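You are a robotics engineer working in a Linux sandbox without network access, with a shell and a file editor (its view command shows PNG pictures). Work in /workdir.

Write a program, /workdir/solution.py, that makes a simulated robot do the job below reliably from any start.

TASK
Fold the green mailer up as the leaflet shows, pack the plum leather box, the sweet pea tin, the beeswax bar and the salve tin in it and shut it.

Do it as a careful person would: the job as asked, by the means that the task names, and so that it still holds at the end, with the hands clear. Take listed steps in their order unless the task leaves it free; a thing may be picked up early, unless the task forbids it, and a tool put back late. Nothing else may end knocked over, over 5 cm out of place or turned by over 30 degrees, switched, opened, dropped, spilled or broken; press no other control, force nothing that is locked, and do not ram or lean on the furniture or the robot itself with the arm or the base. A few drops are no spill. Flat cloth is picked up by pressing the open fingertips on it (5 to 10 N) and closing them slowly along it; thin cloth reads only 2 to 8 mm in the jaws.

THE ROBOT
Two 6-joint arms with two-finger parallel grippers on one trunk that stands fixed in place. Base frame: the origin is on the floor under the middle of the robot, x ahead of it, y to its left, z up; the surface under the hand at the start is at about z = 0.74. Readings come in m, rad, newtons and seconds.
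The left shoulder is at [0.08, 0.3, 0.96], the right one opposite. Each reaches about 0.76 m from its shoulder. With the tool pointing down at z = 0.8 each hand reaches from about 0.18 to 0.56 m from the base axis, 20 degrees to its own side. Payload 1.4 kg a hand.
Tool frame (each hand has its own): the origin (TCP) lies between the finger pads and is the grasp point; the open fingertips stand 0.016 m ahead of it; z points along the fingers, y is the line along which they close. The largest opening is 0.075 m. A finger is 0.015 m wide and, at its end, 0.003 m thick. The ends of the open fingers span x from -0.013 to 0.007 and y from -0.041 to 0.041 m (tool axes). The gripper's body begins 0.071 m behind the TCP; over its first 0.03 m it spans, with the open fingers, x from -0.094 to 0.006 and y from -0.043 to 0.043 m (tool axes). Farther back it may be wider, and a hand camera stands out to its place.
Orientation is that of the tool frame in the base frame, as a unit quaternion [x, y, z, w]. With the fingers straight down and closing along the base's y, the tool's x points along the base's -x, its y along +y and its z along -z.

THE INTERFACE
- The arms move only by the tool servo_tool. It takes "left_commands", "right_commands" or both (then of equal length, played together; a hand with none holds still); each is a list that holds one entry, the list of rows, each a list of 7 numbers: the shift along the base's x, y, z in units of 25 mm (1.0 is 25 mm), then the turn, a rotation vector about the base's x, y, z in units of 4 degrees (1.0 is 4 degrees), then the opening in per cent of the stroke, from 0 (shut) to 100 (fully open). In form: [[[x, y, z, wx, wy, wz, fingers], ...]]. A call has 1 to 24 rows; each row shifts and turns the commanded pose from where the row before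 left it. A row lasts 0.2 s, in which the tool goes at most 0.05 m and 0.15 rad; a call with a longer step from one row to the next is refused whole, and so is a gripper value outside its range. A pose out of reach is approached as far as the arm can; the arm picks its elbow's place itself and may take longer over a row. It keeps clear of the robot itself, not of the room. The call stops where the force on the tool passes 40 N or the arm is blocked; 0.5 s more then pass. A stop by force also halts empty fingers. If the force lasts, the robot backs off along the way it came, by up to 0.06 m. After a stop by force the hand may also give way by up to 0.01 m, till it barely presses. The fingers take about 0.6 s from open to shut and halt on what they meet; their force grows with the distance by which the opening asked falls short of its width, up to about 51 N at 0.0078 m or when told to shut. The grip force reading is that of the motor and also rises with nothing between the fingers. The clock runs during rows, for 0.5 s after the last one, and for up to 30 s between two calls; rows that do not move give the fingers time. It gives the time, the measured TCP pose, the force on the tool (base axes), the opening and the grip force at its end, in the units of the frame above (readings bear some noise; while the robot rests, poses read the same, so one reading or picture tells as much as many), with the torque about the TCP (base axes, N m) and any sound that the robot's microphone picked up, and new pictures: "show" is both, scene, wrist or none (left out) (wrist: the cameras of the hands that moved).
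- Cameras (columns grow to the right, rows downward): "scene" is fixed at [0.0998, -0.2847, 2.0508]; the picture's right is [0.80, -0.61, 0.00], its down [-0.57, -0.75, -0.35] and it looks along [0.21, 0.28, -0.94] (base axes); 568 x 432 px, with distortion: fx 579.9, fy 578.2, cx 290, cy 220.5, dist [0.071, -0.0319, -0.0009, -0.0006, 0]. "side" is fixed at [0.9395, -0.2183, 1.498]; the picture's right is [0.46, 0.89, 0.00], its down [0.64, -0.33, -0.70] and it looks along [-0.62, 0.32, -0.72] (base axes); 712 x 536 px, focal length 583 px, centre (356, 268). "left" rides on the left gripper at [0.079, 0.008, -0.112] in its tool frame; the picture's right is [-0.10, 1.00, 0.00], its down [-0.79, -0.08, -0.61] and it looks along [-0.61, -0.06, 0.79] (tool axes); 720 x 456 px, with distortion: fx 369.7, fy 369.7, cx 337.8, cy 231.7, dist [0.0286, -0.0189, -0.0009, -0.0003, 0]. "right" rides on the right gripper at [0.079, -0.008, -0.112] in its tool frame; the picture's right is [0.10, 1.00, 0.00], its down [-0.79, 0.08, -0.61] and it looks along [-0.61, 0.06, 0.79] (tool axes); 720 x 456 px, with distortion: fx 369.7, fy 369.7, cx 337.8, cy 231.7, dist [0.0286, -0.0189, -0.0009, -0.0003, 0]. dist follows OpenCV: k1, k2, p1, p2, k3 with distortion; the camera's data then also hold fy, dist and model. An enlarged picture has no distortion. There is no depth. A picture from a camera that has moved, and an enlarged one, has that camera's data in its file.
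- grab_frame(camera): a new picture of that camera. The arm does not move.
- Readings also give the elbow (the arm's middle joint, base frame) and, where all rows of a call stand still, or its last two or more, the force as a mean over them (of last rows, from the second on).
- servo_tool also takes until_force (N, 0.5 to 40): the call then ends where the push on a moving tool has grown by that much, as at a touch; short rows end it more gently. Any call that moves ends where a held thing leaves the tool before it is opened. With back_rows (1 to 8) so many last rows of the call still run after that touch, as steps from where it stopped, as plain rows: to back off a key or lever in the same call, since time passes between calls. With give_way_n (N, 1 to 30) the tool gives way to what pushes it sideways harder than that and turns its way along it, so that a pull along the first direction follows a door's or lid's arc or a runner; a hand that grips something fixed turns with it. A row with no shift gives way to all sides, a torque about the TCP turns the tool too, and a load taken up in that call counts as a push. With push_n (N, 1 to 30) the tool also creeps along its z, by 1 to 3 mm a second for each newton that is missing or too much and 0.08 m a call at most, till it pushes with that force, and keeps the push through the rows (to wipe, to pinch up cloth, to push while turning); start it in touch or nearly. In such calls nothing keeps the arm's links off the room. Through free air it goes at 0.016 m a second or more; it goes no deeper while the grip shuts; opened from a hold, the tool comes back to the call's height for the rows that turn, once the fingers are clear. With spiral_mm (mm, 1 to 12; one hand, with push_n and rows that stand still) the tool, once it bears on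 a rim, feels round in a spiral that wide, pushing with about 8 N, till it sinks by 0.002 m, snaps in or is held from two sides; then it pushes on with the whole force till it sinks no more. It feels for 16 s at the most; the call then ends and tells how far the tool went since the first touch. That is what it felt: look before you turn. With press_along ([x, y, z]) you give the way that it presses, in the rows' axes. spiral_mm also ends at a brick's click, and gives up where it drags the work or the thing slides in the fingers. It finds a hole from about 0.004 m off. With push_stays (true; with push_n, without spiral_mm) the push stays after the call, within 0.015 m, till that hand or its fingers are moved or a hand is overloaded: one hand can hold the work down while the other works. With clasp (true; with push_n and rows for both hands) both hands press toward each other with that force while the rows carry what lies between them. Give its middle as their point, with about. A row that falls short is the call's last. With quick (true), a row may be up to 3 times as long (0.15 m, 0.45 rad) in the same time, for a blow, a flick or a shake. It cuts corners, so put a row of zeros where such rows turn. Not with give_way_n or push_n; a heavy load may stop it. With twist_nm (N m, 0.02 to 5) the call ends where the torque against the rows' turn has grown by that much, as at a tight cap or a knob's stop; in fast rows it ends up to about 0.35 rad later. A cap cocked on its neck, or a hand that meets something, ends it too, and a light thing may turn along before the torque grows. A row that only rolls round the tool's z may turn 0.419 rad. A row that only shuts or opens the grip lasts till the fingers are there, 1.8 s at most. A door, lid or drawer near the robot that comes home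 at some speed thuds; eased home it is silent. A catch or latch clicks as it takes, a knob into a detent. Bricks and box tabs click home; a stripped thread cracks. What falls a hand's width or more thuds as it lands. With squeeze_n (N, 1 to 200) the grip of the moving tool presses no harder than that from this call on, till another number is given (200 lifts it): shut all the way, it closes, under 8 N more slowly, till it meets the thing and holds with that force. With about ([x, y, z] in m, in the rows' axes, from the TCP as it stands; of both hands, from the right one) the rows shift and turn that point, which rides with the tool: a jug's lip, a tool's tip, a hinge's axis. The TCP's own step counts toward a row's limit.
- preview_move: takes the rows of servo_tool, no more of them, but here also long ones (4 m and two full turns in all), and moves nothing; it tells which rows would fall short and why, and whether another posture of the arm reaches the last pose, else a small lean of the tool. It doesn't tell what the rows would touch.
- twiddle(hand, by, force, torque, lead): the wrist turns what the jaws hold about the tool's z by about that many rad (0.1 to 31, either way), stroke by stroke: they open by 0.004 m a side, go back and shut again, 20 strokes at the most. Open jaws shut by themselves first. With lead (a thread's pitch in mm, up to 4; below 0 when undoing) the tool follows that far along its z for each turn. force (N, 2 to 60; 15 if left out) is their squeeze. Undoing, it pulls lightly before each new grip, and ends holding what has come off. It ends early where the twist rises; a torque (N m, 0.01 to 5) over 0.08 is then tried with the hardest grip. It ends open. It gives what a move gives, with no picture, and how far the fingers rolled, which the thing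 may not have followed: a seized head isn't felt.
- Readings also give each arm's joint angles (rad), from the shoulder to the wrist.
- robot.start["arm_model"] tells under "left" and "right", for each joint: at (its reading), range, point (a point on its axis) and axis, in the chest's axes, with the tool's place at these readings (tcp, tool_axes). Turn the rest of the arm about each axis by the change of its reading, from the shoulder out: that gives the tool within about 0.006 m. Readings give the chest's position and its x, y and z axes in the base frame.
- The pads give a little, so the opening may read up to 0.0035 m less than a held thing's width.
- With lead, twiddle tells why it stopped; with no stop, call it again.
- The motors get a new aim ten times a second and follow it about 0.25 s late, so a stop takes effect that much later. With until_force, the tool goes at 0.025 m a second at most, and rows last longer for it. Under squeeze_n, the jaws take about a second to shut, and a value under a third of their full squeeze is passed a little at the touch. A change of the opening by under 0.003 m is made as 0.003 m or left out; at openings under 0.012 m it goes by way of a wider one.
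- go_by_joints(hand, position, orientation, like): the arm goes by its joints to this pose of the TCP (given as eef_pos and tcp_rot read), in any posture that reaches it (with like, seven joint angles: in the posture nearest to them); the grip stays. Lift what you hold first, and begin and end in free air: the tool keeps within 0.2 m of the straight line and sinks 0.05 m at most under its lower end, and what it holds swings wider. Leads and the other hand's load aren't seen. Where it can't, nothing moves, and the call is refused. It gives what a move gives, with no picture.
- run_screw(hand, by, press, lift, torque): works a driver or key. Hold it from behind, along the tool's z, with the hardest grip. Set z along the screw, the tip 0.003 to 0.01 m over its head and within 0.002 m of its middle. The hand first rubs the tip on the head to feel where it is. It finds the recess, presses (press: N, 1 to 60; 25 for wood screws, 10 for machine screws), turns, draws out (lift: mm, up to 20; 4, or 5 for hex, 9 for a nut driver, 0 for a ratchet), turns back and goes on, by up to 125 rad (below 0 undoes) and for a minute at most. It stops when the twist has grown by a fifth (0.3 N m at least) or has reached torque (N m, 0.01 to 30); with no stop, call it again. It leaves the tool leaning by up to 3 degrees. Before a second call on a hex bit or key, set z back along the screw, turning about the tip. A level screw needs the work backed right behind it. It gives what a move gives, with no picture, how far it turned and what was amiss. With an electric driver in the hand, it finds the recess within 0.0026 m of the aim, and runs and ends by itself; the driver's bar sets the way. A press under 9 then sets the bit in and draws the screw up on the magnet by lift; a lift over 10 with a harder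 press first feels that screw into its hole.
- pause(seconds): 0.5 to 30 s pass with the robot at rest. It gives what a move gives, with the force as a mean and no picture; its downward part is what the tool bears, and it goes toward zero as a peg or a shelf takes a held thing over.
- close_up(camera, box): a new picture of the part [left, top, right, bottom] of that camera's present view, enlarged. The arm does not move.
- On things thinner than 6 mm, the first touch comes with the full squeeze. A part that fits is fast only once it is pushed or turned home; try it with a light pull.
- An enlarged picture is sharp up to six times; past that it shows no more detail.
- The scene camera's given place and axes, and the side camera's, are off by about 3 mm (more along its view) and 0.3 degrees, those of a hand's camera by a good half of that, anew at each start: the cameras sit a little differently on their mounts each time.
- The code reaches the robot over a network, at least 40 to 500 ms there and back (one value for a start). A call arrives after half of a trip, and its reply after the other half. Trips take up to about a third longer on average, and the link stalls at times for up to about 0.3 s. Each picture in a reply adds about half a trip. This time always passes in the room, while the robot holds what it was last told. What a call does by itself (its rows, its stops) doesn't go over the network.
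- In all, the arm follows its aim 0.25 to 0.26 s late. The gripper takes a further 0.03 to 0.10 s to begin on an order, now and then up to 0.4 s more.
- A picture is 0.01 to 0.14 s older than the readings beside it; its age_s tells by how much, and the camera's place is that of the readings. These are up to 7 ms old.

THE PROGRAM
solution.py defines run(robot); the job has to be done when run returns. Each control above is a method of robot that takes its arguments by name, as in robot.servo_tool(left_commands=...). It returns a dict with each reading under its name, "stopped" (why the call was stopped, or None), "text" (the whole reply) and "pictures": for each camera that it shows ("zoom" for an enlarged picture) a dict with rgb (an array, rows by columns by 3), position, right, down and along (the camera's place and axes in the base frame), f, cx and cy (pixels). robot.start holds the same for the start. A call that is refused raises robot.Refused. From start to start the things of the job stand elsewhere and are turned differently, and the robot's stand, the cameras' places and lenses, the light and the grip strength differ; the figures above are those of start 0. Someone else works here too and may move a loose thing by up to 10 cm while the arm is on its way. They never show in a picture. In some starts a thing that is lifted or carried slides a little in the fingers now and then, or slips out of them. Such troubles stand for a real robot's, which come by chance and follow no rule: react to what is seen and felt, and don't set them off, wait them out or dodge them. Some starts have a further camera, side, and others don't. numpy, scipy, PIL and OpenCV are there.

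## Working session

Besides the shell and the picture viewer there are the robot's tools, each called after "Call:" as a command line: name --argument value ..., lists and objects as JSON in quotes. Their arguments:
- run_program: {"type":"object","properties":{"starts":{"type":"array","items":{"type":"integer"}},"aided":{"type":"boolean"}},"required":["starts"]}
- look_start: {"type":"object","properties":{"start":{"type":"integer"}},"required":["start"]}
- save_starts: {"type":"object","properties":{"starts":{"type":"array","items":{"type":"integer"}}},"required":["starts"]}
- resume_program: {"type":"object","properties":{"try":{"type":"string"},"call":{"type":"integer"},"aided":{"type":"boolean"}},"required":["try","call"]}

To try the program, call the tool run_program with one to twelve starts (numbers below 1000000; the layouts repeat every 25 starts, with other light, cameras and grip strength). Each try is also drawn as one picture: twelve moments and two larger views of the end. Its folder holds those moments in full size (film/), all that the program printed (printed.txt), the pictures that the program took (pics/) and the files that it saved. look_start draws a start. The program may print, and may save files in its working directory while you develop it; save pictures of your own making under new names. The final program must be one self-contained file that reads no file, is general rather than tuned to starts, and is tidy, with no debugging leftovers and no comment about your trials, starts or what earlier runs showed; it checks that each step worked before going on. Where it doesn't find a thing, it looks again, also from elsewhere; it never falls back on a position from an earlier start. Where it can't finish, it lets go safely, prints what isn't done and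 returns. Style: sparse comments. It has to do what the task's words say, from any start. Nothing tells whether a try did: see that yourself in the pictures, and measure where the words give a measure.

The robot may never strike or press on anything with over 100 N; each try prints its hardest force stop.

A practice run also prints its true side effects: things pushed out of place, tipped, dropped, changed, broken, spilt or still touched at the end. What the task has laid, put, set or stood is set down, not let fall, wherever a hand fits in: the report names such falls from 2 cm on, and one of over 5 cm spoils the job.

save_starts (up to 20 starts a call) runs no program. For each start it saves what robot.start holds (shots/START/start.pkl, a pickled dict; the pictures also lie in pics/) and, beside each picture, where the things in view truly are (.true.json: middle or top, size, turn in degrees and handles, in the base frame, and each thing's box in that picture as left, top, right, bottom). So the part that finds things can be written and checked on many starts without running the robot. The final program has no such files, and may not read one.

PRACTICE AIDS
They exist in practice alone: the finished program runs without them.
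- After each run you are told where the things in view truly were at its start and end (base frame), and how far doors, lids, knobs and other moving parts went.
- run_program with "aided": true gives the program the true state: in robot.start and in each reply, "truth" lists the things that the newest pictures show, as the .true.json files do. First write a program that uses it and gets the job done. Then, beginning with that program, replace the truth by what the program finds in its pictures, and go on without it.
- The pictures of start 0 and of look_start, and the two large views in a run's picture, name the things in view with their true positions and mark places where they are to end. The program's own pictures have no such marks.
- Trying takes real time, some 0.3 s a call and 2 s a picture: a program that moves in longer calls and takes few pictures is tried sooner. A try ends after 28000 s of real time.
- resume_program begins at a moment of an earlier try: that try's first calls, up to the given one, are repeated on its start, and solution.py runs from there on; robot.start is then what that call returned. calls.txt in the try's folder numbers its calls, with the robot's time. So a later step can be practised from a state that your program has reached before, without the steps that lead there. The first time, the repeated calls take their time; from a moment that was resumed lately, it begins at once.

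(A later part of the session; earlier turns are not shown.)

```bash
cd /workdir; cat src/d_view.py
```

```text
TABLE_COLOUR = np.array([160, 140, 120.0])
TABLE_SPOTS = np.array(list(product(np.arange(0.3, 0.67, 0.01), np.arange(-0.33, 0.28, 0.01), [TABLE_Z])))
# A tone is lightness, redness and yellowness, against the table's colour.
TONE_AXES = np.float32([[1 / 3, 1, 0.5], [1 / 3, -1, 0.5], [1 / 3, 0, -1]])
CHEST = pose(p=(0, 0, 0.96))
CORNERS = np.array([[a, b, c] for a in (-1, 1) for b in (-1, 1) for c in (-1, 1)])


class View:
    """A picture with its camera, and its pixels sorted by colour."""

    def __init__(self, camera, picture, arm=None):
        axes = np.c_[picture['right'], picture['down'], picture['along']]
        self.camera, self.T = camera, pose(Rot.from_matrix(axes).as_matrix(), picture['position'])
        self.mount, self.q = (inv(joint_frames(camera, arm.q)[0]) @ self.T, arm.links) if arm else (self.T, None)
        self.f = np.array([picture['f'], picture.get('fy') or picture['f']])
        self.c = np.array([picture['cx'], picture['cy']]) - 0.5
        self.dist = np.zeros(5) if picture.get('dist') is None else np.array(picture['dist'], float)
        self.rgb = cv2.GaussianBlur(np.asarray(picture['rgb'], np.float32), (0, 0), 0.7)
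        self.shape = self.rgb.shape[:2]
        self.hidden = np.zeros(self.shape, np.uint8)

    def pixels(self, X):
        """Pixels of points given in the camera's frame."""
        z = np.maximum(X[..., 2], 0.004)
        x, y = X[..., 0] / z, X[..., 1] / z
        k1, k2, p1, p2, k3 = self.dist
        r2 = np.minimum(x * x + y * y, 1.8)
        g = 1 + r2 * (k1 + r2 * (k2 + r2 * k3))
        xy = np.stack([x * g + p1 * 2 * x * y + p2 * (r2 + 2 * x * x), y * g + p1 * (r2 + 2 * y * y) + p2 * 2 * x * y], -1)
        return xy * self.f + self.c

    def project(self, X):
        return self.pixels(apply(inv(self.T), X))

    def depth(self, X):
        return (X - self.T[:3, 3]) @ self.T[:3, 2]

    def sample(self, image, uv, outside=0):
        flat = np.ascontiguousarray(uv, np.float32).reshape(-1, 2)
        padded = np.resize(flat, (max(1, -(-len(flat) // 1000)), 1000, 2))
        got = cv2.remap(image, padded, None, cv2.INTER_LINEAR, borderMode=cv2.BORDER_CONSTANT, borderValue=outside)
        return got.reshape((-1,) + image.shape[2:])[:len(flat)].reshape(uv.shape[:-1] + image.shape[2:])

    def shows(self, uv, items=False):
        return self.sample(self.arms if items else self.hidden, uv, 1) == 0

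    def hide(self, balls, boxes):
        self.hidden[:] = 0
        if self.camera in HANDS:
            self.hidden[int(0.775 * self.shape[0]):] = 1
        for X, radii in balls:
            for uv, z, r in zip(self.project(X), self.depth(X), radii):
                if z > r + 0.03 and np.abs(uv).max() < 3000:
                    cv2.circle(self.hidden, tuple(np.round(uv).astype(int)), int(self.f[0] * (1.15 * r + 0.003) / z), 1, -1)
        for k, (T, half) in enumerate(STAND[:1] + boxes):
            X = apply(T, CORNERS * half)
            if self.depth(X).min() > 0.03:
                cv2.fillConvexPoly(self.hidden, cv2.convexHull(np.clip(self.project(X), -9e3, 9e3).astype(np.int32)), 1)
            if k == 0:
                self.arms = self.hidden.copy()

    def balance(self, table):
        """Take the colour cast out by the table's colour, or by the one given where too little of it is seen."""
        uv = self.project(TABLE_SPOTS)
        seen = self.sample(self.rgb, uv[self.shows(uv) & (self.depth(TABLE_SPOTS) > 0.05)])
        seen = seen[(seen[:, 0] + seen[:, 2] > 1.65 * seen[:, 1]) & (seen[:, 1] > 50)]
        self.table = np.median(seen, 0) if len(seen) > 120 else table
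        colour = self.rgb / np.float32(self.table)
        self.tone = np.log(colour + 0.12) @ TONE_AXES
        r, g, b = cv2.split(colour * np.float32(TABLE_COLOUR * self.table[1] / TABLE_COLOUR[1]))
        self.tint = g - np.maximum(r, b)
        self.green = self.tint / (np.max([r, g, b], 0) + 12)
        self.greenness = cv2.resize(np.clip(self.green / 0.04 - 1, -1, 1) * (self.hidden == 0), None, fx=0.5, fy=0.5, interpolation=cv2.INTER_AREA)

    def cover(self, poses):
        """The green less the other colours within the panels' outlines, in square metres at one metre."""
        inside = np.zeros(self.greenness.shape, np.uint8)
        for name, T in poses.items():
            X = apply(inv(self.T) @ T, PANELS[name].corners)
            X = X[X[:, 2] > 0.03]
            if len(X) > 2:
                corners = np.clip(self.pixels(X) - 0.5, -4e3, 4e3) * 8
                cv2.fillConvexPoly(inside, cv2.convexHull(corners.astype(np.int32)), 1, shift=4)
        return self.greenness[inside > 0].sum() * 4 / self.f.prod()

    def edges(self, poses, names):
        """For each panel: the points where its face should be seen to end, and the way out in the picture."""
        eye, found = self.T[:3, 3], []
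        for name in names:
            panel, T = PANELS[name], poses[name]
            spots = panel.spots + CARD * EZ * (apply(inv(T), eye)[2] > 0)
            X, out = apply(T, spots), panel.normals @ T[:3, :3].T
            sight = eye - X
            sight /= np.linalg.norm(sight, axis=1)[:, None]
            uv, scale = self.project(X), self.f[0] / np.maximum(self.depth(X), 0.01)
            along = np.cross(T[:3, 2], out)
            t = self.project(X + 0.001 * along) - uv
            n = np.c_[t[:, 1], -t[:, 0]] / (np.linalg.norm(t, axis=1)[:, None] + 1e-9)
            n *= np.where(((self.project(X + 0.001 * out) - uv) * n).sum(1) < 0, -1, 1)[:, None]
            ok = (self.depth(X) > 0.04) & self.shows(uv) & (np.abs(sight @ T[:3, 2]) * scale > 70)
            across = np.cross(along, sight)
            across *= (np.sign((across * out).sum(1)) / (np.linalg.norm(across, axis=1) + 1e-9))[:, None]
            rim = np.abs((across @ T[:3, 2])) * CARD * scale * ((sight * out).sum(1) > 0) * panel.cut
            found.append((name, spots[ok], X[ok], uv[ok], n[ok], across[ok] / scale[ok, None], rim[ok]))
        edges = []
        for name, spots, X, uv, n, pixel, rim in found:
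            if len(X):
                front = first_hit(eye, np.r_[X - 2 * pixel, X + 2.5 * pixel], poses, name).reshape(2, -1)
                ok = (front.min(0) > 0.998) & ((rim > 1.3) | (front[1] == np.inf))
                edges.append((name, spots[ok], uv[ok], n[ok]))
        return edges

    def green_ends(self, uv, n, reach):
        """How far along n the nearest end of the green lies; nan where there is none within reach."""
        most = int(reach.max())
        offsets = np.arange(-most - 3, most + 4)
        line = uv[:, None] + offsets[:, None] * n[:, None]
        green, tint, clear = self.sample(self.green, line), self.sample(self.tint, line), self.shows(line)
        drop = tint[:, 2:-4] - tint[:, 4:-2]
        before, after = np.maximum(green[:, :-6], green[:, 1:-5]), np.minimum(green[:, 4:-2], green[:, 5:-1])
        good = (before > 0.06) & (after < 0.45 * before) & clear[:, :-6] & clear[:, 6:] & (drop > 3)
        good[:, 1:-1] &= (drop[:, 1:-1] >= drop[:, :-2]) & (drop[:, 1:-1] > drop[:, 2:])
        good[:, [0, -1]] = False
        good &= np.abs(offsets[3:-3]) <= reach[:, None]
        k = np.clip(np.where(good, np.abs(offsets[3:-3]), 1e3).argmin(1), 1, 2 * most - 1)
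        a, b, c = (drop[np.arange(len(k)), k + d] for d in (-1, 0, 1))
        return np.where(good.any(1), offsets[k + 3] + 0.5 * (a - c) / np.minimum(a - 2 * b + c, -1e-6), np.nan)


def twists(axes, points):
    return np.c_[axes, np.cross(points, axes)]


def slides(axes):
    return np.c_[np.zeros((len(axes), 3)), axes]


def nudge(T, d):
    return T @ pose(rot(d[3:], 1), d[:3])


class Belief:
    """What is known of the joints' offsets, the cameras' places, the mailer's place and its fold angles."""

    def __init__(self):
        def mount(shift, turn):
            return [shift / 1000] * 3 + [rad(turn)] * 3

        parts = {'place': [0.015, 0.015, rad(3)], 'scene': mount(5, 0.3), 'side': mount(5, 0.3), 'trunk': mm(5, 3, 3, 3, 5, 25)}
        for hand in HANDS:
            parts.update({hand + ' joints': mm(20, 8, 10, 32, 30, 50), hand: mount(1.7, 0.2), hand + ' play': mount(0.6, 0.14)})
        parts.update({name: [rad(0.1)] for name in FOLDS})
        ends = np.cumsum([len(part) for part in parts.values()])
        self.at = {name: slice(end - len(part), end) for (name, part), end in zip(parts.items(), ends)}
        self.first = np.concatenate(list(parts.values()))
        self.x, self.P, self.locked = np.zeros(ends[-1]), np.diag(self.first ** 2), set()
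        self['trunk'][:] = mm(0, 1, -3, 0, -24, 0)
        for hand in HANDS:
            self[hand + ' joints'][:] = mm(0, 10, -6, 0, 0, 0)

    def __getitem__(self, name):
        return self.x[self.at[name]]

    def set(self, name, value, sigma):
        at = self.at[name]
        self.x[at], self.P[at], self.P[:, at] = value, 0, 0
        self.P[at, at] = np.diag(np.broadcast_to(np.square(sigma), at.stop - at.start))

    def loosen(self, name, sigma):
        at = self.at[name]
        self.P[at, at] += np.diag(np.broadcast_to(np.square(sigma), at.stop - at.start))

    def put(self, M, sigma):
        self.set('place', (*M[:2, 3], heading(M)), (sigma, sigma, 6 * sigma))

    def lock(self, names):
        for name in names:
            self.set(name, rad(90), rad(0.5))
            self.locked.add(name)

    def doubt(self, name):
        return np.sqrt(np.diag(self.P)[self.at[name]])

    @property
    def M(self):
        x, y, yaw = self['place']
        return pose(rot(EZ, yaw), (x, y, TABLE_Z))

    @property
    def angles(self):
        return {name: float(deg(self[name][0])) for name in FOLDS}

    def poses(self, changes=None):
        state = {'floor': self.M, **self.angles, **(changes or {})}
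        return panel_poses(state['floor'], state)

    @property
    def trunk(self):
        return nudge(CHEST, self['trunk']) @ inv(CHEST)

    def tool(self, hand, q):
        return self.trunk @ joint_frames(hand, q + self[hand + ' joints'])[0]

    def links(self, hand, T):
        return solve_joints(hand, inv(self.trunk) @ T)

    def joints(self, hand, T):
        return self.links(hand, T) - self[hand + ' joints']

    def aim(self, view):
        """Put the view's camera where it is believed to be; returns how each unknown moves the world in it."""
        camera, moves = view.camera, np.zeros((len(self.x), 6))
        if camera in HANDS:
            T, points, axes = joint_frames(camera, view.q + self[camera + ' joints'])
            view.T = nudge(self.trunk @ T @ view.mount, self[camera] + self[camera + ' play'])
            moves[self.at[camera + ' joints']] = -twists(axes @ self.trunk[:3, :3].T, apply(self.trunk, points))
            moves[self.at['trunk']] = -np.r_[slides(np.eye(3)), twists(np.eye(3), CHEST[:3, 3])]
        else:
            view.T = nudge(view.mount, self[camera])
        axes = view.T[:3, :3].T
        for name in (camera, camera + ' play'):
            if name in self.at:
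                moves[self.at[name]] = -np.r_[slides(axes), twists(axes, view.T[:3, 3])]
        moves[self.at['place']] = np.r_[slides([EX, EY]), twists([EZ], self.M[:3, 3])]
        return moves

    def rows(self, view, moves, poses, name, spots, n):
        X = apply(poses[name], spots)
        uv = view.project(X)
        slope = np.stack([((view.project(X + 1e-4 * e) - uv) * n).sum(1) / 1e-4 for e in np.eye(3)], 1)
        moves = moves.copy()
        for fold in PANELS[name].chain:
            T = poses[fold]
            moves[self.at[fold]] = twists([T[:3, :3] @ PANELS[fold].axis], apply(T, PANELS[fold].point))
        return np.c_[np.cross(X, slope), slope] @ moves.T, np.hypot(0.6, 0.0004 * np.linalg.norm(slope, axis=1))

    def fit(self, views, schedule=(1, 0.7, 0.5, 0.3, 0.17, 0.08, 0, 0)):
        """Fit all unknowns to the card's edges; returns for each panel how many were expected and found."""
        for hand in HANDS:
            self.set(hand + ' play', 0, self.first[self.at[hand + ' play']])
        prior, root = self.x.copy(), np.linalg.cholesky(self.P + 1e-14 * np.eye(len(self.x)))
        H, u = np.eye(len(prior)), np.zeros(len(prior))
        for share in schedule:
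            poses, parts, tally = self.poses(), [], {name: np.zeros(2) for name in PANELS}
            for view in views:
                moves = self.aim(view)
                for name, spots, uv, n in view.edges(poses, PANELS):
                    if len(spots):
                        J, noise = self.rows(view, moves, poses, name, spots, n)
                        J = J @ root
                        reach = np.clip(2.5 * share * np.linalg.norm(J, axis=1), 2 + 2 * noise, 55)
                        off = view.green_ends(uv, n, reach)
                        ok = np.isfinite(off)
                        tally[name] += len(ok), (np.abs(off[ok]) < 2.5 * noise[ok]).sum()
                        parts.append((J[ok], off[ok], np.maximum(noise, reach / 5)[ok]))
            if not parts:
                break
            J, off, scale = (np.concatenate(part) for part in zip(*parts))
            step = np.zeros(len(u))
            for _ in range(6):
                w = 0.25 / (scale ** 2 + (off - J @ step) ** 2)
                H = J.T @ (w[:, None] * J) + np.eye(len(u))
                step = np.linalg.solve(H, J.T @ (w * off) - u)
            u += step
            self.x = prior + root @ u
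        self.P = root @ np.linalg.solve(H, root.T)
        for view in views:
            self.aim(view)
        return tally

    def probes(self, view):
        """Points that should look green (+1) and points round them that should not (-1), in the mailer's frame."""
        poses = self.poses()
        inner = [apply(poses[name], (panel.spots - 0.008 * panel.normals)[::4]) for name, panel in PANELS.items() if 'top' not in name]
        outer = [apply(poses[name], (panel.spots + 0.012 * panel.normals)[::3]) for name, panel in PANELS.items()]
        inner, outer = np.concatenate(inner), np.concatenate(outer)
        outer = outer[first_hit(view.T[:3, 3], outer, poses) == np.inf]
        weights = np.r_[np.full(len(inner), 1 / len(inner)), np.full(len(outer), -1 / max(len(outer), 1))]
        return apply(inv(self.M), np.r_[inner, outer]), weights

    def search(self, views, span, turn):
        """Move the mailer to where its shape covers the green best; returns how well, from -1 to 1."""
        for step in (0.016, 0.004):
            shifts = np.arange(-span, span + 1e-6, step)
            shifts = np.stack(np.meshgrid(shifts, shifts, [0]), -1).reshape(-1, 1, 3)
            turns = steps(-turn, turn, 5 * step)
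            score, seen = np.zeros((2, len(turns), len(shifts)))
            for view in views:
                X, weights = self.probes(view)
                for k, angle in enumerate(turns):
                    uv = view.project(apply(self.M @ pose(rot(EZ, angle)), X) + shifts)
                    score[k] += view.sample(view.greenness, uv / 2) @ weights
                    seen[k] += view.shows(uv) @ np.abs(weights)
            k, best = np.unravel_index((score / np.sqrt(seen + 0.3)).argmax(), score.shape)
            self.x[self.at['place']] += (*shifts[best, 0, :2], turns[k])
            span, turn = step, 5 * step
        self.set('place', self['place'].copy(), (0.005, 0.005, 0.025))
        return score[k, best] / (seen[k, best] + 0.1)

    def support(self, views, changes):
        """How well the pictures bear these fold angles out, by outline and by edges."""
        names = [name for name, panel in PANELS.items() if set(changes) & set(panel.chain)]
        poses, score = self.poses(changes), 0
        for view in views:
            score += view.cover(poses) * max(view.depth(self.M[:3, 3]), 0.15) ** 2 / 3e-5
            edges = view.edges(poses, names)
            if sum(len(edge[1]) for edge in edges):
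                X = np.concatenate([apply(poses[name], spots) for name, spots, _, _ in edges])
                uv, n = (np.concatenate([edge[k] for edge in edges]) for k in (2, 3))
                reach = 2 + 0.0025 * view.f[0] / view.depth(X)
                off = np.nan_to_num(view.green_ends(uv, n, reach), nan=99)
                score += (np.maximum(1 - (off / reach) ** 2, 0) - 0.3).sum()
        return score

    def scan(self, views, fold):
        """Set a fold to the angle that the pictures bear out best."""
        now, doubt = deg(self[fold][0]), max(deg(self.doubt(fold)[0]), 2)

        def best(angles):
            return max(angles, key=lambda angle: self.support(views, {fold: angle}) - 2.5 * np.log1p(((angle - now) / doubt) ** 2 / 2))

        rough = best([now, *steps(max(now - 70, -30), min(now + 50, 130), 4)])
        self.set(fold, rad(best(rough + np.arange(-3, 4))), rad(min(doubt, 3)))

    def refit(self, views, folds=()):
        """Fit, with a search for these folds' angles and for whatever is not seen where it should be."""
        for name in set(FOLDS) - self.locked:
            self.loosen(name, rad(np.clip(abs(self.angles[name]) / 8, 0.3, 2)))
        self.loosen('place', (0.001, 0.001, 0.005))
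        for fold in folds:
            self.scan(views, fold)
        x, P, fits = self.x.copy(), self.P.copy(), []
        for span in (0.016, 0.128, None):
            tally = self.fit(views)
            fits.append((sum(tally.values())[1] - 6 * len(fits), self.x.copy(), self.P, tally))
            lost = [name for name in FOLDS if name not in self.locked and poor(sum(tally[other] for other in FOLDS if name in PANELS[other].chain))]
            astray = poor(sum(count for name, count in tally.items() if abs(sum(self.angles[fold] for fold in PANELS[name].chain)) < 4))
            if not span or len(views) < 2 or not astray and (span > 0.1 or not lost):
                break
            self.P = P.copy()
            if astray:
                self.x = x.copy()
                for view in views:
                    self.aim(view)
                self.search(views, span, 4 * span)
            for fold in lost:
                self.scan(views, fold)
        _, self.x, self.P, tally = max(fits, key=itemgetter(0))
        for view in views:
            self.aim(view)
        return tally


def poor(count):
    return count[1] < 0.55 * count[0] - 2
```

```bash
cd /workdir; cat src/a_core.py src/b_model.py; cat dry.py
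```

```text
import re
from collections import Counter
from contextlib import suppress
from itertools import chain, product
from operator import itemgetter

import cv2
import numpy as np
from scipy.spatial.transform import Rotation as Rot

HANDS = ('left', 'right')
SIDE = {'left': 1, 'right': -1}
OTHER = {'left': 'right', 'right': 'left'}
EX, EY, EZ = np.eye(3)
TABLE_Z = 0.74
rad, deg = np.radians, np.degrees


class Failure(Exception):
    pass


class Stopped(Failure):
    pass


class TooNear(Failure):
    pass


class NoPlan(Failure):
    pass


def mm(*values):
    return np.array(values, float) / 1000


def unit(v):
    return np.asarray(v, float) / np.linalg.norm(v)


def rot(axis, angle):
    return cv2.Rodrigues(np.asarray(axis, float) * float(angle))[0]


def rotvec(R):
    return Rot.from_matrix(R).as_rotvec()


def pose(R=np.eye(3), p=(0, 0, 0)):
    T = np.zeros(np.broadcast_shapes(np.shape(R)[:-2], np.shape(p)[:-1]) + (4, 4))
    T[..., :3, :3], T[..., :3, 3], T[..., 3, 3] = R, p, 1
    return T


def inv(T):
    return pose(T[:3, :3].T, -T[:3, :3].T @ T[:3, 3])


def apply(T, X):
    return np.asarray(X, float) @ T[:3, :3].T + T[:3, 3]


def hinge(point, axis, angle):
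    R = rot(axis, angle)
    return pose(R, point - R @ point)


def shifted(T, by):
    return pose(p=by) @ T


def between(A, B, t):
    turn = rotvec(B[:3, :3] @ A[:3, :3].T)
    return pose(rot(turn, t) @ A[:3, :3], A[:3, 3] + t * (B[:3, 3] - A[:3, 3]))


def distance(A, B):
    return np.linalg.norm(A[:3, 3] - B[:3, 3]), np.linalg.norm(rotvec(A[:3, :3] @ B[:3, :3].T))


def heading(T):
    return np.arctan2(T[1, 0], T[0, 0])


def steps(first, last, size):
    return np.linspace(first, last, max(2, int(np.ceil(abs(last - first) / size)) + 1))


Q_MIN = np.array([-2.583, -1.536, 0.3, -1.536, 0.035, -2.059])
Q_MAX = np.array([3.019, 2.059, 3.054, 1.536, 3.107, 2.059])
STIFFNESS = np.array([80, 80, 80, 10, 10, 10.0])
UPPER_ARM, FOREARM = 0.264, np.hypot(0.245, 0.06)
DOWN = np.diag([-1.0, 1.0, -1.0])
TIP, PALM, SLANT = mm(0, 0, 16), mm(6, 0, -71), mm(-33, 0, -6.4)
STROKE = 0.075


def joint_frames(hand, q):
    """Tool pose, and a point and the axis of each joint."""
    s = SIDE[hand]
    q0, q1, q2, q3, q4, q5 = np.moveaxis(q, -1, 0)[..., None]
    ahead = np.cos(q0) * EX - s * np.sin(q0) * EY
    across = np.cos(q0) * EY + s * np.sin(q0) * EX

    def slanted(angle):
        return np.sin(angle) * ahead + np.cos(angle) * EZ

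    foot = 0 * ahead + (0.06, 0.3 * s, 0.96)
    shoulder = foot + 0.02 * ahead
    elbow = shoulder + UPPER_ARM * slanted(q1)
    top = elbow + 0.245 * slanted(q1 + q2) + 0.06 * slanted(q1 + q2 - np.pi / 2)
    down, forward = slanted(q1 + q2 + q3), slanted(q1 + q2 + q3 - np.pi / 2)
    wrist = top + 0.074 * down
    z, side = np.sin(q4) * down - s * np.cos(q4) * across, np.sin(q4) * across + s * np.cos(q4) * down
    x, y = -np.cos(q5) * forward - s * np.sin(q5) * side, np.cos(q5) * side - s * np.sin(q5) * forward
    return (pose(np.stack([x, y, z], -1), wrist + 0.044 * x + 0.1663 * z),
            np.stack([foot, shoulder, elbow, top, wrist, wrist], -2),
            np.stack([0 * ahead - s * EZ, across, across, across, s * forward, -s * z], -2))


def give(hand, q, push, contact=TIP):
    """How far the soft joints' aims must lead for this point of the tool to exert this force."""
    T, points, axes = joint_frames(hand, q)
    tip = T[..., None, :3, :] @ (*contact, 1)
    return np.cross(axes, tip - points) @ np.asarray(push, float) / STIFFNESS


def solve_joints(hand, T):
    """Elbow-up joint angles for tool poses; the arm is stretched out where it is too short."""
    s = SIDE[hand]
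    x, y, z = np.moveaxis(T[..., :3, :] @ (-0.044, 0, -0.1663, 1) - (0.06, 0.3 * s, 0.96), -1, 0)
    yaw = np.arctan2(y, x)
    R = T[..., :3, :3] @ DOWN
    cos, sin = np.cos(yaw)[..., None], np.sin(yaw)[..., None]
    ahead, across = cos * R[..., 0, :] + sin * R[..., 1, :], cos * R[..., 1, :] - sin * R[..., 0, :]
    pitch = np.arctan2(ahead[..., 2], R[..., 2, 2])
    lean = -np.arcsin(np.clip(across[..., 2], -1, 1))
    roll = np.arctan2(across[..., 0], across[..., 1])
    u, v = np.hypot(x, y) - 0.02 + 0.074 * np.sin(pitch), z + 0.074 * np.cos(pitch)
    c = (u * u + v * v - UPPER_ARM ** 2 - FOREARM ** 2) / (2 * UPPER_ARM * FOREARM)
    bend = np.arccos(np.clip(c, -1, 1))
    shoulder = np.arctan2(u, v) - np.arctan2(FOREARM * np.sin(bend), UPPER_ARM + FOREARM * np.cos(bend))
    elbow = bend + np.arctan2(0.06, 0.245)
    return np.stack([-s * yaw, shoulder, elbow, pitch + np.pi - shoulder - elbow, np.pi / 2 + s * lean, s * roll], -1)


def joint_room(q):
    """How far the joints are from their limits, and the elbow and the wrist from lying straight."""
    return np.min([np.minimum(q - Q_MIN, Q_MAX - q).min(-1), q[..., 2] - 0.5, q[..., 4] - 0.09], 0)


# The blank, in its own frame: origin under the middle of the floor, x toward the lid, y to the left.
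CARD = 0.0028


class Panel:
    def __init__(self, parent, point, axis, outline, holes=()):
        self.parent, self.axis, self.point = parent, np.array(axis, float), mm(*point, 500 * CARD)
        self.rings = [np.array(ring, float) / 1000 for ring in (outline, *holes)]
        self.length = np.ptp(self.rings[0] @ self.axis[:2])
        hull = cv2.convexHull(np.array(outline, np.float32))[:, 0] / 1000
        sides = np.roll(hull, -1, 0) - hull
        self.walls = np.c_[sides[:, 1], -sides[:, 0]] / np.linalg.norm(sides, axis=1)[:, None]
        self.limits = (self.walls * hull).sum(1)
        spots, normals = [], []
        for k, ring in enumerate(self.rings):
            ahead = np.roll(ring, -1, 0)
            sense = np.sign((ring[:, 0] * ahead[:, 1] - ring[:, 1] * ahead[:, 0]).sum()) * (-1 if k else 1)
            for a, b in zip(ring, ahead):
                n = int(round(np.linalg.norm(b - a) / 0.005))
                for t in (np.arange(n) + 0.5) / max(n, 1):
                    spots.append([*(a + t * (b - a)), 0])
                    normals.append(sense * unit([b[1] - a[1], a[0] - b[0], 0]))
        self.spots, self.normals = np.array(spots), np.array(normals)
        self.corners = np.r_[np.c_[hull, 0 * hull[:, 0]], self.spots[::5]] + CARD / 2 * EZ

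    def beyond(self, flat):
        return (self.walls @ flat.T - self.limits[:, None]).max(0)


def make_panels():
    def both(half):
        return half + [(x, -y) for x, y in half[::-1]]

    def wide(half):
        return half + [(-x, y) for x, y in half[::-1]]

    slots = [[(a * 21.5, b * 98.8), (a * 49, b * 98.8), (a * 49, b * 104), (a * 21.5, b * 104)]
             for a in (1, -1) for b in (1, -1)]
    panels = {
        'floor': Panel(None, (0, 0), EZ, both([(-66.5, 108.2), (66.5, 108.2)]), slots),
        'front': Panel('floor', (-66.5, 0), EY, both(
            [(-123.3, 2), (-124.8, 5.6), (-128.4, 9.5), (-134, 11.3), (-134, 105), (-66.5, 105)])),
        'back': Panel('floor', (66.5, 0), -EY, both([(66.5, 105), (134.2, 105)])),
        'lid': Panel('back', (134.2, 0), -EY, both([(134.2, 97.5), (263.5, 97.5)])),
        'tuck': Panel('lid', (263.5, 0), -EY, both(
            [(263.5, 91.8), (302, 91.8), (311, 90.3), (317.7, 86.5), (323.3, 78.8), (325, 70)]))}
    ear = [(70, 104.8), (70, 162.5), (73.5, 166.6), (116, 166.6), (129, 142.5), (131.3, 104.8)]
    for hand, s in SIDE.items():
        for name, parent, at, outline in (
                ('front ear', 'front', 104.8, [(-x, y) for x, y in ear]),
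                ('back ear', 'back', 104.8, ear),
                ('outer', 'floor', 108.2, wide([(68, 108.2), (68, 176.3)])),
                ('top', hand + ' outer', 176.3, wide([(64, 176.3), (64, 183.1)])),
                ('inner', hand + ' top', 183.1, wide([(62.8, 183.1), (60.5, 248.3)])),
                ('wing', 'lid', 96, [(137, 96), (139, 106.5), (143, 115), (151, 126), (162.3, 136.3),
                                     (191.8, 155.2), (235.8, 155.2), (257.6, 96)])):
            panels[f'{hand} {name}'] = Panel(parent, (0, s * at), s * EX, [(x, s * y) for x, y in outline])
    for name, panel in panels.items():
        outside = (panel.spots + 0.0007 * panel.normals)[:, :2]
        panel.cut = np.all([other.beyond(outside) > 0 for other in panels.values() if other is not panel], 0)
        panel.chain = [] if panel.parent is None else panels[panel.parent].chain + [name]
    return panels


PANELS = make_panels()
FOLDS = [name for name in PANELS if name != 'floor']


def panel_poses(M, angles):
    """Pose of each panel, from the floor's pose and the fold angles in degrees."""
    poses = {'floor': M}
    for name in FOLDS:
        panel = PANELS[name]
        poses[name] = poses[panel.parent] @ hinge(panel.point, panel.axis, rad(angles.get(name, 0)))
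    return poses


def first_hit(eye, targets, poses, skip=None):
    """How far along each ray (1 at its target) the first panel lies."""
    nearest = np.full(len(targets), np.inf)
    for name, T in poses.items():
        if name != skip:
            start = (eye - T[:3, 3]) @ T[:3, :3]
            rays = (targets - eye) @ T[:3, :3]
            t = (np.clip(start[2], 0, CARD) - start[2]) / (rays[:, 2] + 1e-12)
            hit = (t > 0) & (PANELS[name].beyond(start[:2] + t[:, None] * rays[:, :2]) < 0)
            nearest[hit] = np.minimum(nearest[hit], t[hit])
    return nearest
"""kinematic dry run of the job"""
import sys,glob,pickle,json,time,io,os
os.environ['OMP_NUM_THREADS']=os.environ['OPENBLAS_NUM_THREADS']='1'
from util import load,truth,Image
for _f in sorted(glob.glob('/workdir/src/[a-w]_*.py')): exec(compile(open(_f).read(),_f,'exec'))
exec(compile(open('/workdir/src/x_base.py').read().replace("open('log.txt', 'w')","sys.stdout"),'x_base','exec'))
_d=open('/workdir/dev.py').read(); exec(_d[_d.index('def true_M'):])
VERB=[0]
def log(*a):
    if VERB[0]: print(*a)
class Fake:
    class Refused(Exception): pass
    def __init__(s,st): s.start=pickle.load(open(f'/workdir/shots/{st}/start.pkl','rb'))
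class Dry(X):
    noise=0; width=.04; hist=()
    def move(s,paths,step=.025,turn=.11,rest=0,**k):
        P={h:spread(s.arms[h].aim,p,step,turn) for h,p in paths.items()}
        s.t+=.2*(np.ceil(max(l for l,_ in P.values()))+rest+1)+.8
        for h,(l,at) in P.items():
            a=s.arms[h]; was=a.aim.gap; a.aim=at(1); a.path=s.belief.joints(h,a.aim.T); a.push=a.aim.push; a.q=a.wanted=a.path-slack(loads(h,a.path,a.push),a.way); a.sent=joint_frames(h,a.q)[0]
            a.gap=a.aim.gap or (a.gap if was==0 else {SQUEEZE:.06,CARRY:s.width,35:.009,40:.002}.get(k.get('squeeze_n'),0))
            if k.get('squeeze_n')==6: s.clicks+=2; a.gap=.009
    def look(s,cameras=None,folds=()):
        s.t+=.4
        if s.noise and cameras is None: s.belief.x[s.belief.at['place']]+=s.rng.normal(0,s.noise,3)*(1,1,6)
        for name, T in s.packed.items(): s.things[name] = s.belief.M @ T, ITEMS[name].half
        return [],np.array([50.,50.])
    def carry(s,plan,name): s.width=plan.width; super().carry(plan,name)
    def report(s): pass
    def refind(s,*a): pass
    def watch_for_items(s,*a): pass
    def check_contents(s): s.arrange(PARKED); s.checked=True
    def settle(s,*a,**k): pass
    def checkpoint(s,n): pass
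    def let_go(s):
        if s.grip in('front','ears') and not s.belief.locked and not s.handing: put(s,front=43)
        super().let_go()
    handing=False
    def hold(s,*a):
        s.handing=True; super().hold(*a); s.handing=False
    def announce(s,what):
        log('STEP',what,round(s.t),s.belief['place']*(1,1,57.3),f'cpu {time.process_time():.0f}')
        s.hist+=(what,)
        if what==s.until: raise SystemExit
    until=None
    def trouble(s,f):
        s.hist+=('!! '+repr(f),); log(traceback.format_exc()[-600:] if not isinstance(f,Failure) else repr(f))
def mk(st=None,P=None,seed=0,**ang):
    w=Dry(Fake(16 if st is None else st)); M=true_M(st) if P is None else pose(rot(EZ,rad(P[2])),(P[0],P[1],.74))
    w.belief.set('place',(*M[:2,3],heading(M)),.001); w.rng=np.random.default_rng(seed)
    w.home=M[:3,3]; w.edge=w.outline()[:,0].min()-.015
    if st is not None:
        for n,t in truth(st).items():
            if n in ITEM_NAMES: w.things[n]=pose(rot(EZ,rad(t['yaw'])),t['centre']),np.array(t['size'])/2
    w.move({h:[PARKED[h]] for h in HANDS}); put(w,**ang); return w
def put(w,**ang):
    for k,v in ang.items(): w.belief.set(LONG.get(k,k),rad(v),.01)
def ck(f):
    return Dry.restore(None,f)
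def pic(w,views=((180,50),(-90,25),(-35,30)),hands=None,state=None,size=.7,text=''):
    H=hands or [(h,a.aim.T,a.aim.gap) for h,a in w.arms.items()]
    return [draw(w.belief.poses(state),H,w.M[:3,3]+.08*EZ,az=az+deg(heading(w.M)),el=el,size=size,boxes=list(w.things.values()),text=text) for az,el in views]
if __name__=='__main__':
    VERB[0]=int(sys.argv[2]) if len(sys.argv)>2 else 0
    for st in eval(sys.argv[1]):
        w=mk(st); w.noise=float(sys.argv[3]) if len(sys.argv)>3 else 0; c=time.process_time()
        if len(w.things)<4: print(st,'missing',set(ITEMS)-set(w.things)); w.packed={n:pose(p=ITEMS[n].place+.011*EZ) for n in ITEMS if n not in w.things}; w.things.update({n:(pose(p=(2,0,0)),ITEMS[n].half) for n in w.packed})
        so=sys.stdout
        r=w.work()
        print(st,r,f't={w.t:.0f} cpu={time.process_time()-c:.0f}',[h for k,h in enumerate(w.hist) if h.startswith(('!!','move')) or h in w.hist[:k]],flush=True)
```

```bash
cd /workdir; ls runs | tail -30; ls runs/043_start106; grep -c go_by_joints runs/04[0-3]*/calls.txt | grep -v ":0"; grep -h -i -A1 "go_by_joints" runs/043*/calls.txt | cut -c1-250 | head -40
```

```text
042_start13
042_start16
042_start17
042_start20
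042_start22
042_start23
042_start3
042_start5
042_start7
042_start8
043_start102
043_start104
043_start106
043_start109
043_start110
043_start111
043_start112
043_start114
043_start115
043_start118
043_start119
043_start121
044_start0
044_start1
044_start2
044_start3
044_start4
044_start5
044_start6
044_start7
calls.txt
ck_01.pkl
ck_02.pkl
ck_03.pkl
ck_04.pkl
ck_05.pkl
ck_06.pkl
ck_07.pkl
ck_08.pkl
ck_09.pkl
ck_10.pkl
ck_11.pkl
ck_12.pkl
ck_13.pkl
ck_14.pkl
ck_15.pkl
ck_16.pkl
ck_17.pkl
ck_18.pkl
ck_19.pkl
ck_20.pkl
ck_21.pkl
ck_22.pkl
ck_23.pkl
ck_24.pkl
ck_25.pkl
ck_26.pkl
ck_end.pkl
data.pkl
film
film.png
log.txt
pics
printed.txt
solution.py
runs/042_start3/calls.txt:1
runs/043_start102/calls.txt:3
runs/043_start106/calls.txt:2
runs/043_start111/calls.txt:2
runs/043_start112/calls.txt:3
runs/043_start114/calls.txt:1
runs/043_start118/calls.txt:2
runs/043_start121/calls.txt:1
486 924.4 s go_by_joints
487 932.4 s servo_tool
--
499 967.7 s go_by_joints
500 968.5 s go_by_joints
501 970.1 s servo_tool
--
266 498.8 s go_by_joints
267 501.9 s servo_tool
--
395 678.1 s go_by_joints
396 678.4 s close_up
--
235 500.8 s go_by_joints
236 504.2 s servo_tool
--
361 684.6 s go_by_joints
362 684.9 s close_up
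--
294 529.4 s go_by_joints
295 529.7 s close_up
--
318 553.3 s go_by_joints
319 555.0 s servo_tool
--
389 674.5 s go_by_joints
390 674.8 s close_up
--
494 892.9 s go_by_joints
495 895.0 s servo_tool
--
316 549.0 s go_by_joints
317 551.8 s servo_tool
--
436 724.5 s go_by_joints
437 727.5 s servo_tool
--
174 382.3 s go_by_joints
175 384.6 s servo_tool
```

```bash
cd /workdir; grep -n -E "left the tool|out of reach|blocked|force on|stopped" runs/04[0-3]*/log.txt | cut -c1-260 | head -50
```

```text
runs/042_start3/log.txt:161:143 271s l [-11, 72, 100] e[-36, -2, -9] F[-4, 0, -1] g65 stopped in row 15 (left hand): the arm was blocked; the commanded pose is now the measured ['stops so far: 1']
runs/042_start3/log.txt:162:TROUBLE Stopped('a hand was held up (stopped in row 15 (left hand): the arm was blocked; the commanded pose is now the measured one)') 
runs/042_start3/log.txt:177:162 320s l [188, 110, 150] e[-3, -3, -4] F[5, 0, 0] g0  ["left hand out of reach, approached as far as the arm can: row 12 (row 12: the arm can't take that pose from this posture; short by 0.01 m and 0.017 ra", 'stops so far: 1']
runs/042_start3/log.txt:178:TROUBLE Stopped('a hand was held up (out of reach)') 
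runs/043_start102/log.txt:507:437 748s r [-23, 52, 126] e[3, -9, 9] F[-1, 3, 4] g44  ['right hand out of reach, approached as far as the arm can: row 4 (row 4: the arm would meet the other arm; short by 0.004 m and 0.017 rad)']
runs/043_start102/log.txt:508:TROUBLE Stopped('a hand was held up (out of reach)') 
runs/043_start102/log.txt:509:439 749s l [74, 51, -2] e[-26, 0, -31] F[0, 1, 17] g4  ['left hand out of reach, approached as far as the arm can: row 1 (row 1: the arm would meet the other arm; short by 0.022 m and 0.07 rad)']
runs/043_start102/log.txt:517:    raise Stopped(f"a hand was held up ({reply['stopped'] or 'out of reach'})")
runs/043_start102/log.txt:518:<run_path>.Stopped: a hand was held up (out of reach)
runs/043_start102/log.txt:524:441 753s l [75, 53, -2] e[171, -233, -184] F[0, 2, 18] g4 r [-8, 57, 131] e[-111, 128, 108] F[0, 2, 3] g44  ['left hand out of reach, approached as far as the arm can: row 1 (row 1: the arm would meet the other arm; short by 0.017
runs/043_start102/log.txt:525:TROUBLE Stopped('a hand was held up (out of reach)') 
runs/043_start102/log.txt:526:444 755s l [74, 45, 12] e[-14, -22, -23] F[-1, -2, 19] g38  ['left hand out of reach, approached as far as the arm can: row 1 (row 1: the arm would meet the other arm; short by 0.027 m and 0.017 rad)', 'the left forearm leant on s
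runs/043_start102/log.txt:535:    raise Stopped(f"a hand was held up ({reply['stopped'] or 'out of reach'})")
runs/043_start102/log.txt:536:<run_path>.Stopped: a hand was held up (out of reach)
runs/043_start102/log.txt:590:490 924s r [83, -82, 61] e[6, 6, 17] F[-3, -1, 4] g6  ["right hand out of reach, approached as far as the arm can: row 2 (row 2: the arm can't take that pose from this posture; short by 0.008 m and 0.017 ra"]
runs/043_start102/log.txt:599:    raise Stopped(f"a hand was held up ({reply['stopped'] or 'out of reach'})")
runs/043_start102/log.txt:600:<run_path>.Stopped: a hand was held up (out of reach)
runs/043_start102/log.txt:614:503 967s l [-25, 144, 9] e[-25, 34, -84] F[-2, 0, 4] g36 r [-137, -355, 173] e[1, 2, -1] F[1, -1, 2] g40 stopped in row 18 (left hand): the force on the tool passed its limit at 40 N (the reading ['stops so far: 1, the hardest at 
runs/043_start102/log.txt:615:TROUBLE Stopped('a hand was held up (stopped in row 18 (left hand): the force on the tool passed its limit at 40 N (the readings are from after the stop); the commanded pose is now the measured one)') 
runs/043_start106/log.txt:294:265 498s r [53, -48, 71] e[39, 26, 54] F[-1, -1, 6] g0 stopped in row 20 (right hand): the arm was blocked (hand on something outside); the comma ['stops so far: 1']
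runs/043_start106/log.txt:296:TROUBLE Stopped('a hand was held up (stopped in row 20 (right hand): the arm was blocked (hand on something outside); the commanded pose is now the measured one)') 
runs/043_start106/log.txt:411:394 677s l [-51, 183, 215] e[48, -47, 40] F[-2, 1, -2] g40  ['left hand out of reach, approached as far as the arm can: row 6 (row 6: joint 4 at its end (1 is at the shoulder); short by 0.01 m and 0.035 rad)', 'stops so far: 1']
runs/043_start111/log.txt:277:234 500s r [59, -62, 72] e[45, 41, 55] F[1, 0, 3] g0 stopped in row 11 (right hand): the arm was blocked (hand on something outside); the comma ['stops so far: 1']
runs/043_start111/log.txt:279:TROUBLE Stopped('a hand was held up (stopped in row 11 (right hand): the arm was blocked (hand on something outside); the commanded pose is now the measured one)') 
runs/043_start111/log.txt:397:360 684s l [-36, 187, 212] e[41, -58, 38] F[-1, 0, -3] g40  ['left hand out of reach, approached as far as the arm can: row 7 (row 7: joint 4 at its end (1 is at the shoulder); short by 0.011 m and 0.035 rad)', 'stops so far: 1']
runs/043_start112/log.txt:315:293 528s r [7, -159, 200] e[-6, -160, 94] F[0, 0, 0] g14 stopped in row 14 (right hand): the held thing left the tool; the commanded pose is now th ['heard: thud']
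runs/043_start112/log.txt:316:TROUBLE Stopped('a hand was held up (stopped in row 14 (right hand): the held thing left the tool; the commanded pose is now the measured one)') 
runs/043_start112/log.txt:333:317 552s r [35, -188, 57] e[-1, -1, -1] F[1, 0, -3] g36 stopped in row 6 (right hand): the held thing left the tool; the commanded pose is now the 
runs/043_start112/log.txt:334:TROUBLE Stopped('a hand was held up (stopped in row 6 (right hand): the held thing left the tool; the commanded pose is now the measured one)') 
runs/043_start112/log.txt:409:388 674s l [-14, 113, 129] e[-1, 50, 23] F[-1, 0, 0] g0 stopped in row 10 (left hand): the held thing left the tool; the commanded pose is now the ['heard: thud']
runs/043_start112/log.txt:410:TROUBLE Stopped('a hand was held up (stopped in row 10 (left hand): the held thing left the tool; the commanded pose is now the measured one)') 
runs/043_start112/log.txt:616:548 943s l [-62, -40, 64] e[0, 1, -95] F[-3, 4, 1] g70  ['left hand out of reach, approached as far as the arm can: row 3 (row 3: the arm would meet the other arm; short by 0.028 m and 0.052 rad)']
runs/043_start112/log.txt:617:TROUBLE Stopped('a hand was held up (out of reach)') 
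runs/043_start114/log.txt:548:469 837s r [-52, 56, 72] e[4, 0, -87] F[-3, -3, 0] g70  ['right hand out of reach, approached as far as the arm can: row 3 (row 3: the arm would meet the other arm; short by 0.019 m and 0.035 rad)']
runs/043_start114/log.txt:549:TROUBLE Stopped('a hand was held up (out of reach)') 
runs/043_start114/log.txt:571:494 892s l [-64, -40, 131] e[8, 0, 9] F[-1, -1, 1] g53  ['left hand out of reach, approached as far as the arm can: row 2 (row 2: the arm would meet the other arm; short by 0.007 m and 0.017 rad)']
runs/043_start114/log.txt:572:TROUBLE Stopped('a hand was held up (out of reach)') 
runs/043_start114/log.txt:619:534 979s r [-90, 50, 72] e[-4, -6, -81] F[-2, -1, 2] g70  ['right hand out of reach, approached as far as the arm can: row 3 (row 3: the arm would meet the other arm; short by 0.003 m and 0.0 rad)']
runs/043_start114/log.txt:620:TROUBLE Stopped('a hand was held up (out of reach)') 
runs/043_start118/log.txt:352:315 548s l [20, 96, 21] e[7, -4, 6] F[0, 3, 22] g20  ["left hand out of reach, approached as far as the arm can: row 11 (row 11: the arm would meet the robot's body; short by 0.005 m and 0.017 rad)"]
runs/043_start118/log.txt:354:TROUBLE Stopped('a hand was held up (out of reach)') 
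runs/043_start118/log.txt:371:331 572s l [10, 137, 14] e[-2, 31, 0] F[-2, 1, 5] g56 stopped in row 7 (left hand): the held thing left the tool; the commanded pose is now the  
runs/043_start118/log.txt:377:339 581s l [20, 149, 27] e[7, -1, 13] F[2, 1, -1] g17 stopped in row 10 (left hand): the held thing left the tool; the commanded pose is now the 
runs/043_start118/log.txt:473:435 724s l [12, 95, 18] e[0, -7, 3] F[-1, 1, 6] g3 stopped in row 13 (left hand): the force on the tool passed its limit at 40 N (the reading ['stops so far: 1, the hardest at 40 N']
runs/043_start118/log.txt:475:TROUBLE Stopped('a hand was held up (stopped in row 13 (left hand): the force on the tool passed its limit at 40 N (the readings are from after the stop); the commanded pose is now the measured one)') 
runs/043_start119/log.txt:541:484 789s r [-26, 36, 124] e[10, -13, 4] F[0, 4, 2] g41  ['right hand out of reach, approached as far as the arm can: row 2 (row 2: the arm would meet the other arm; short by 0.004 m and 0.017 rad)']
runs/043_start119/log.txt:542:TROUBLE Stopped('a hand was held up (out of reach)') 
runs/043_start119/log.txt:543:486 790s l [72, 42, -2] e[-27, 2, -31] F[0, 1, 16] g5  ['left hand out of reach, approached as far as the arm can: row 1 (row 1: the arm would meet the other arm; short by 0.021 m and 0.07 rad)']
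runs/043_start119/log.txt:551:    raise Stopped(f"a hand was held up ({reply['stopped'] or 'out of reach'})")
runs/043_start119/log.txt:552:<run_path>.Stopped: a hand was held up (out of reach)
```

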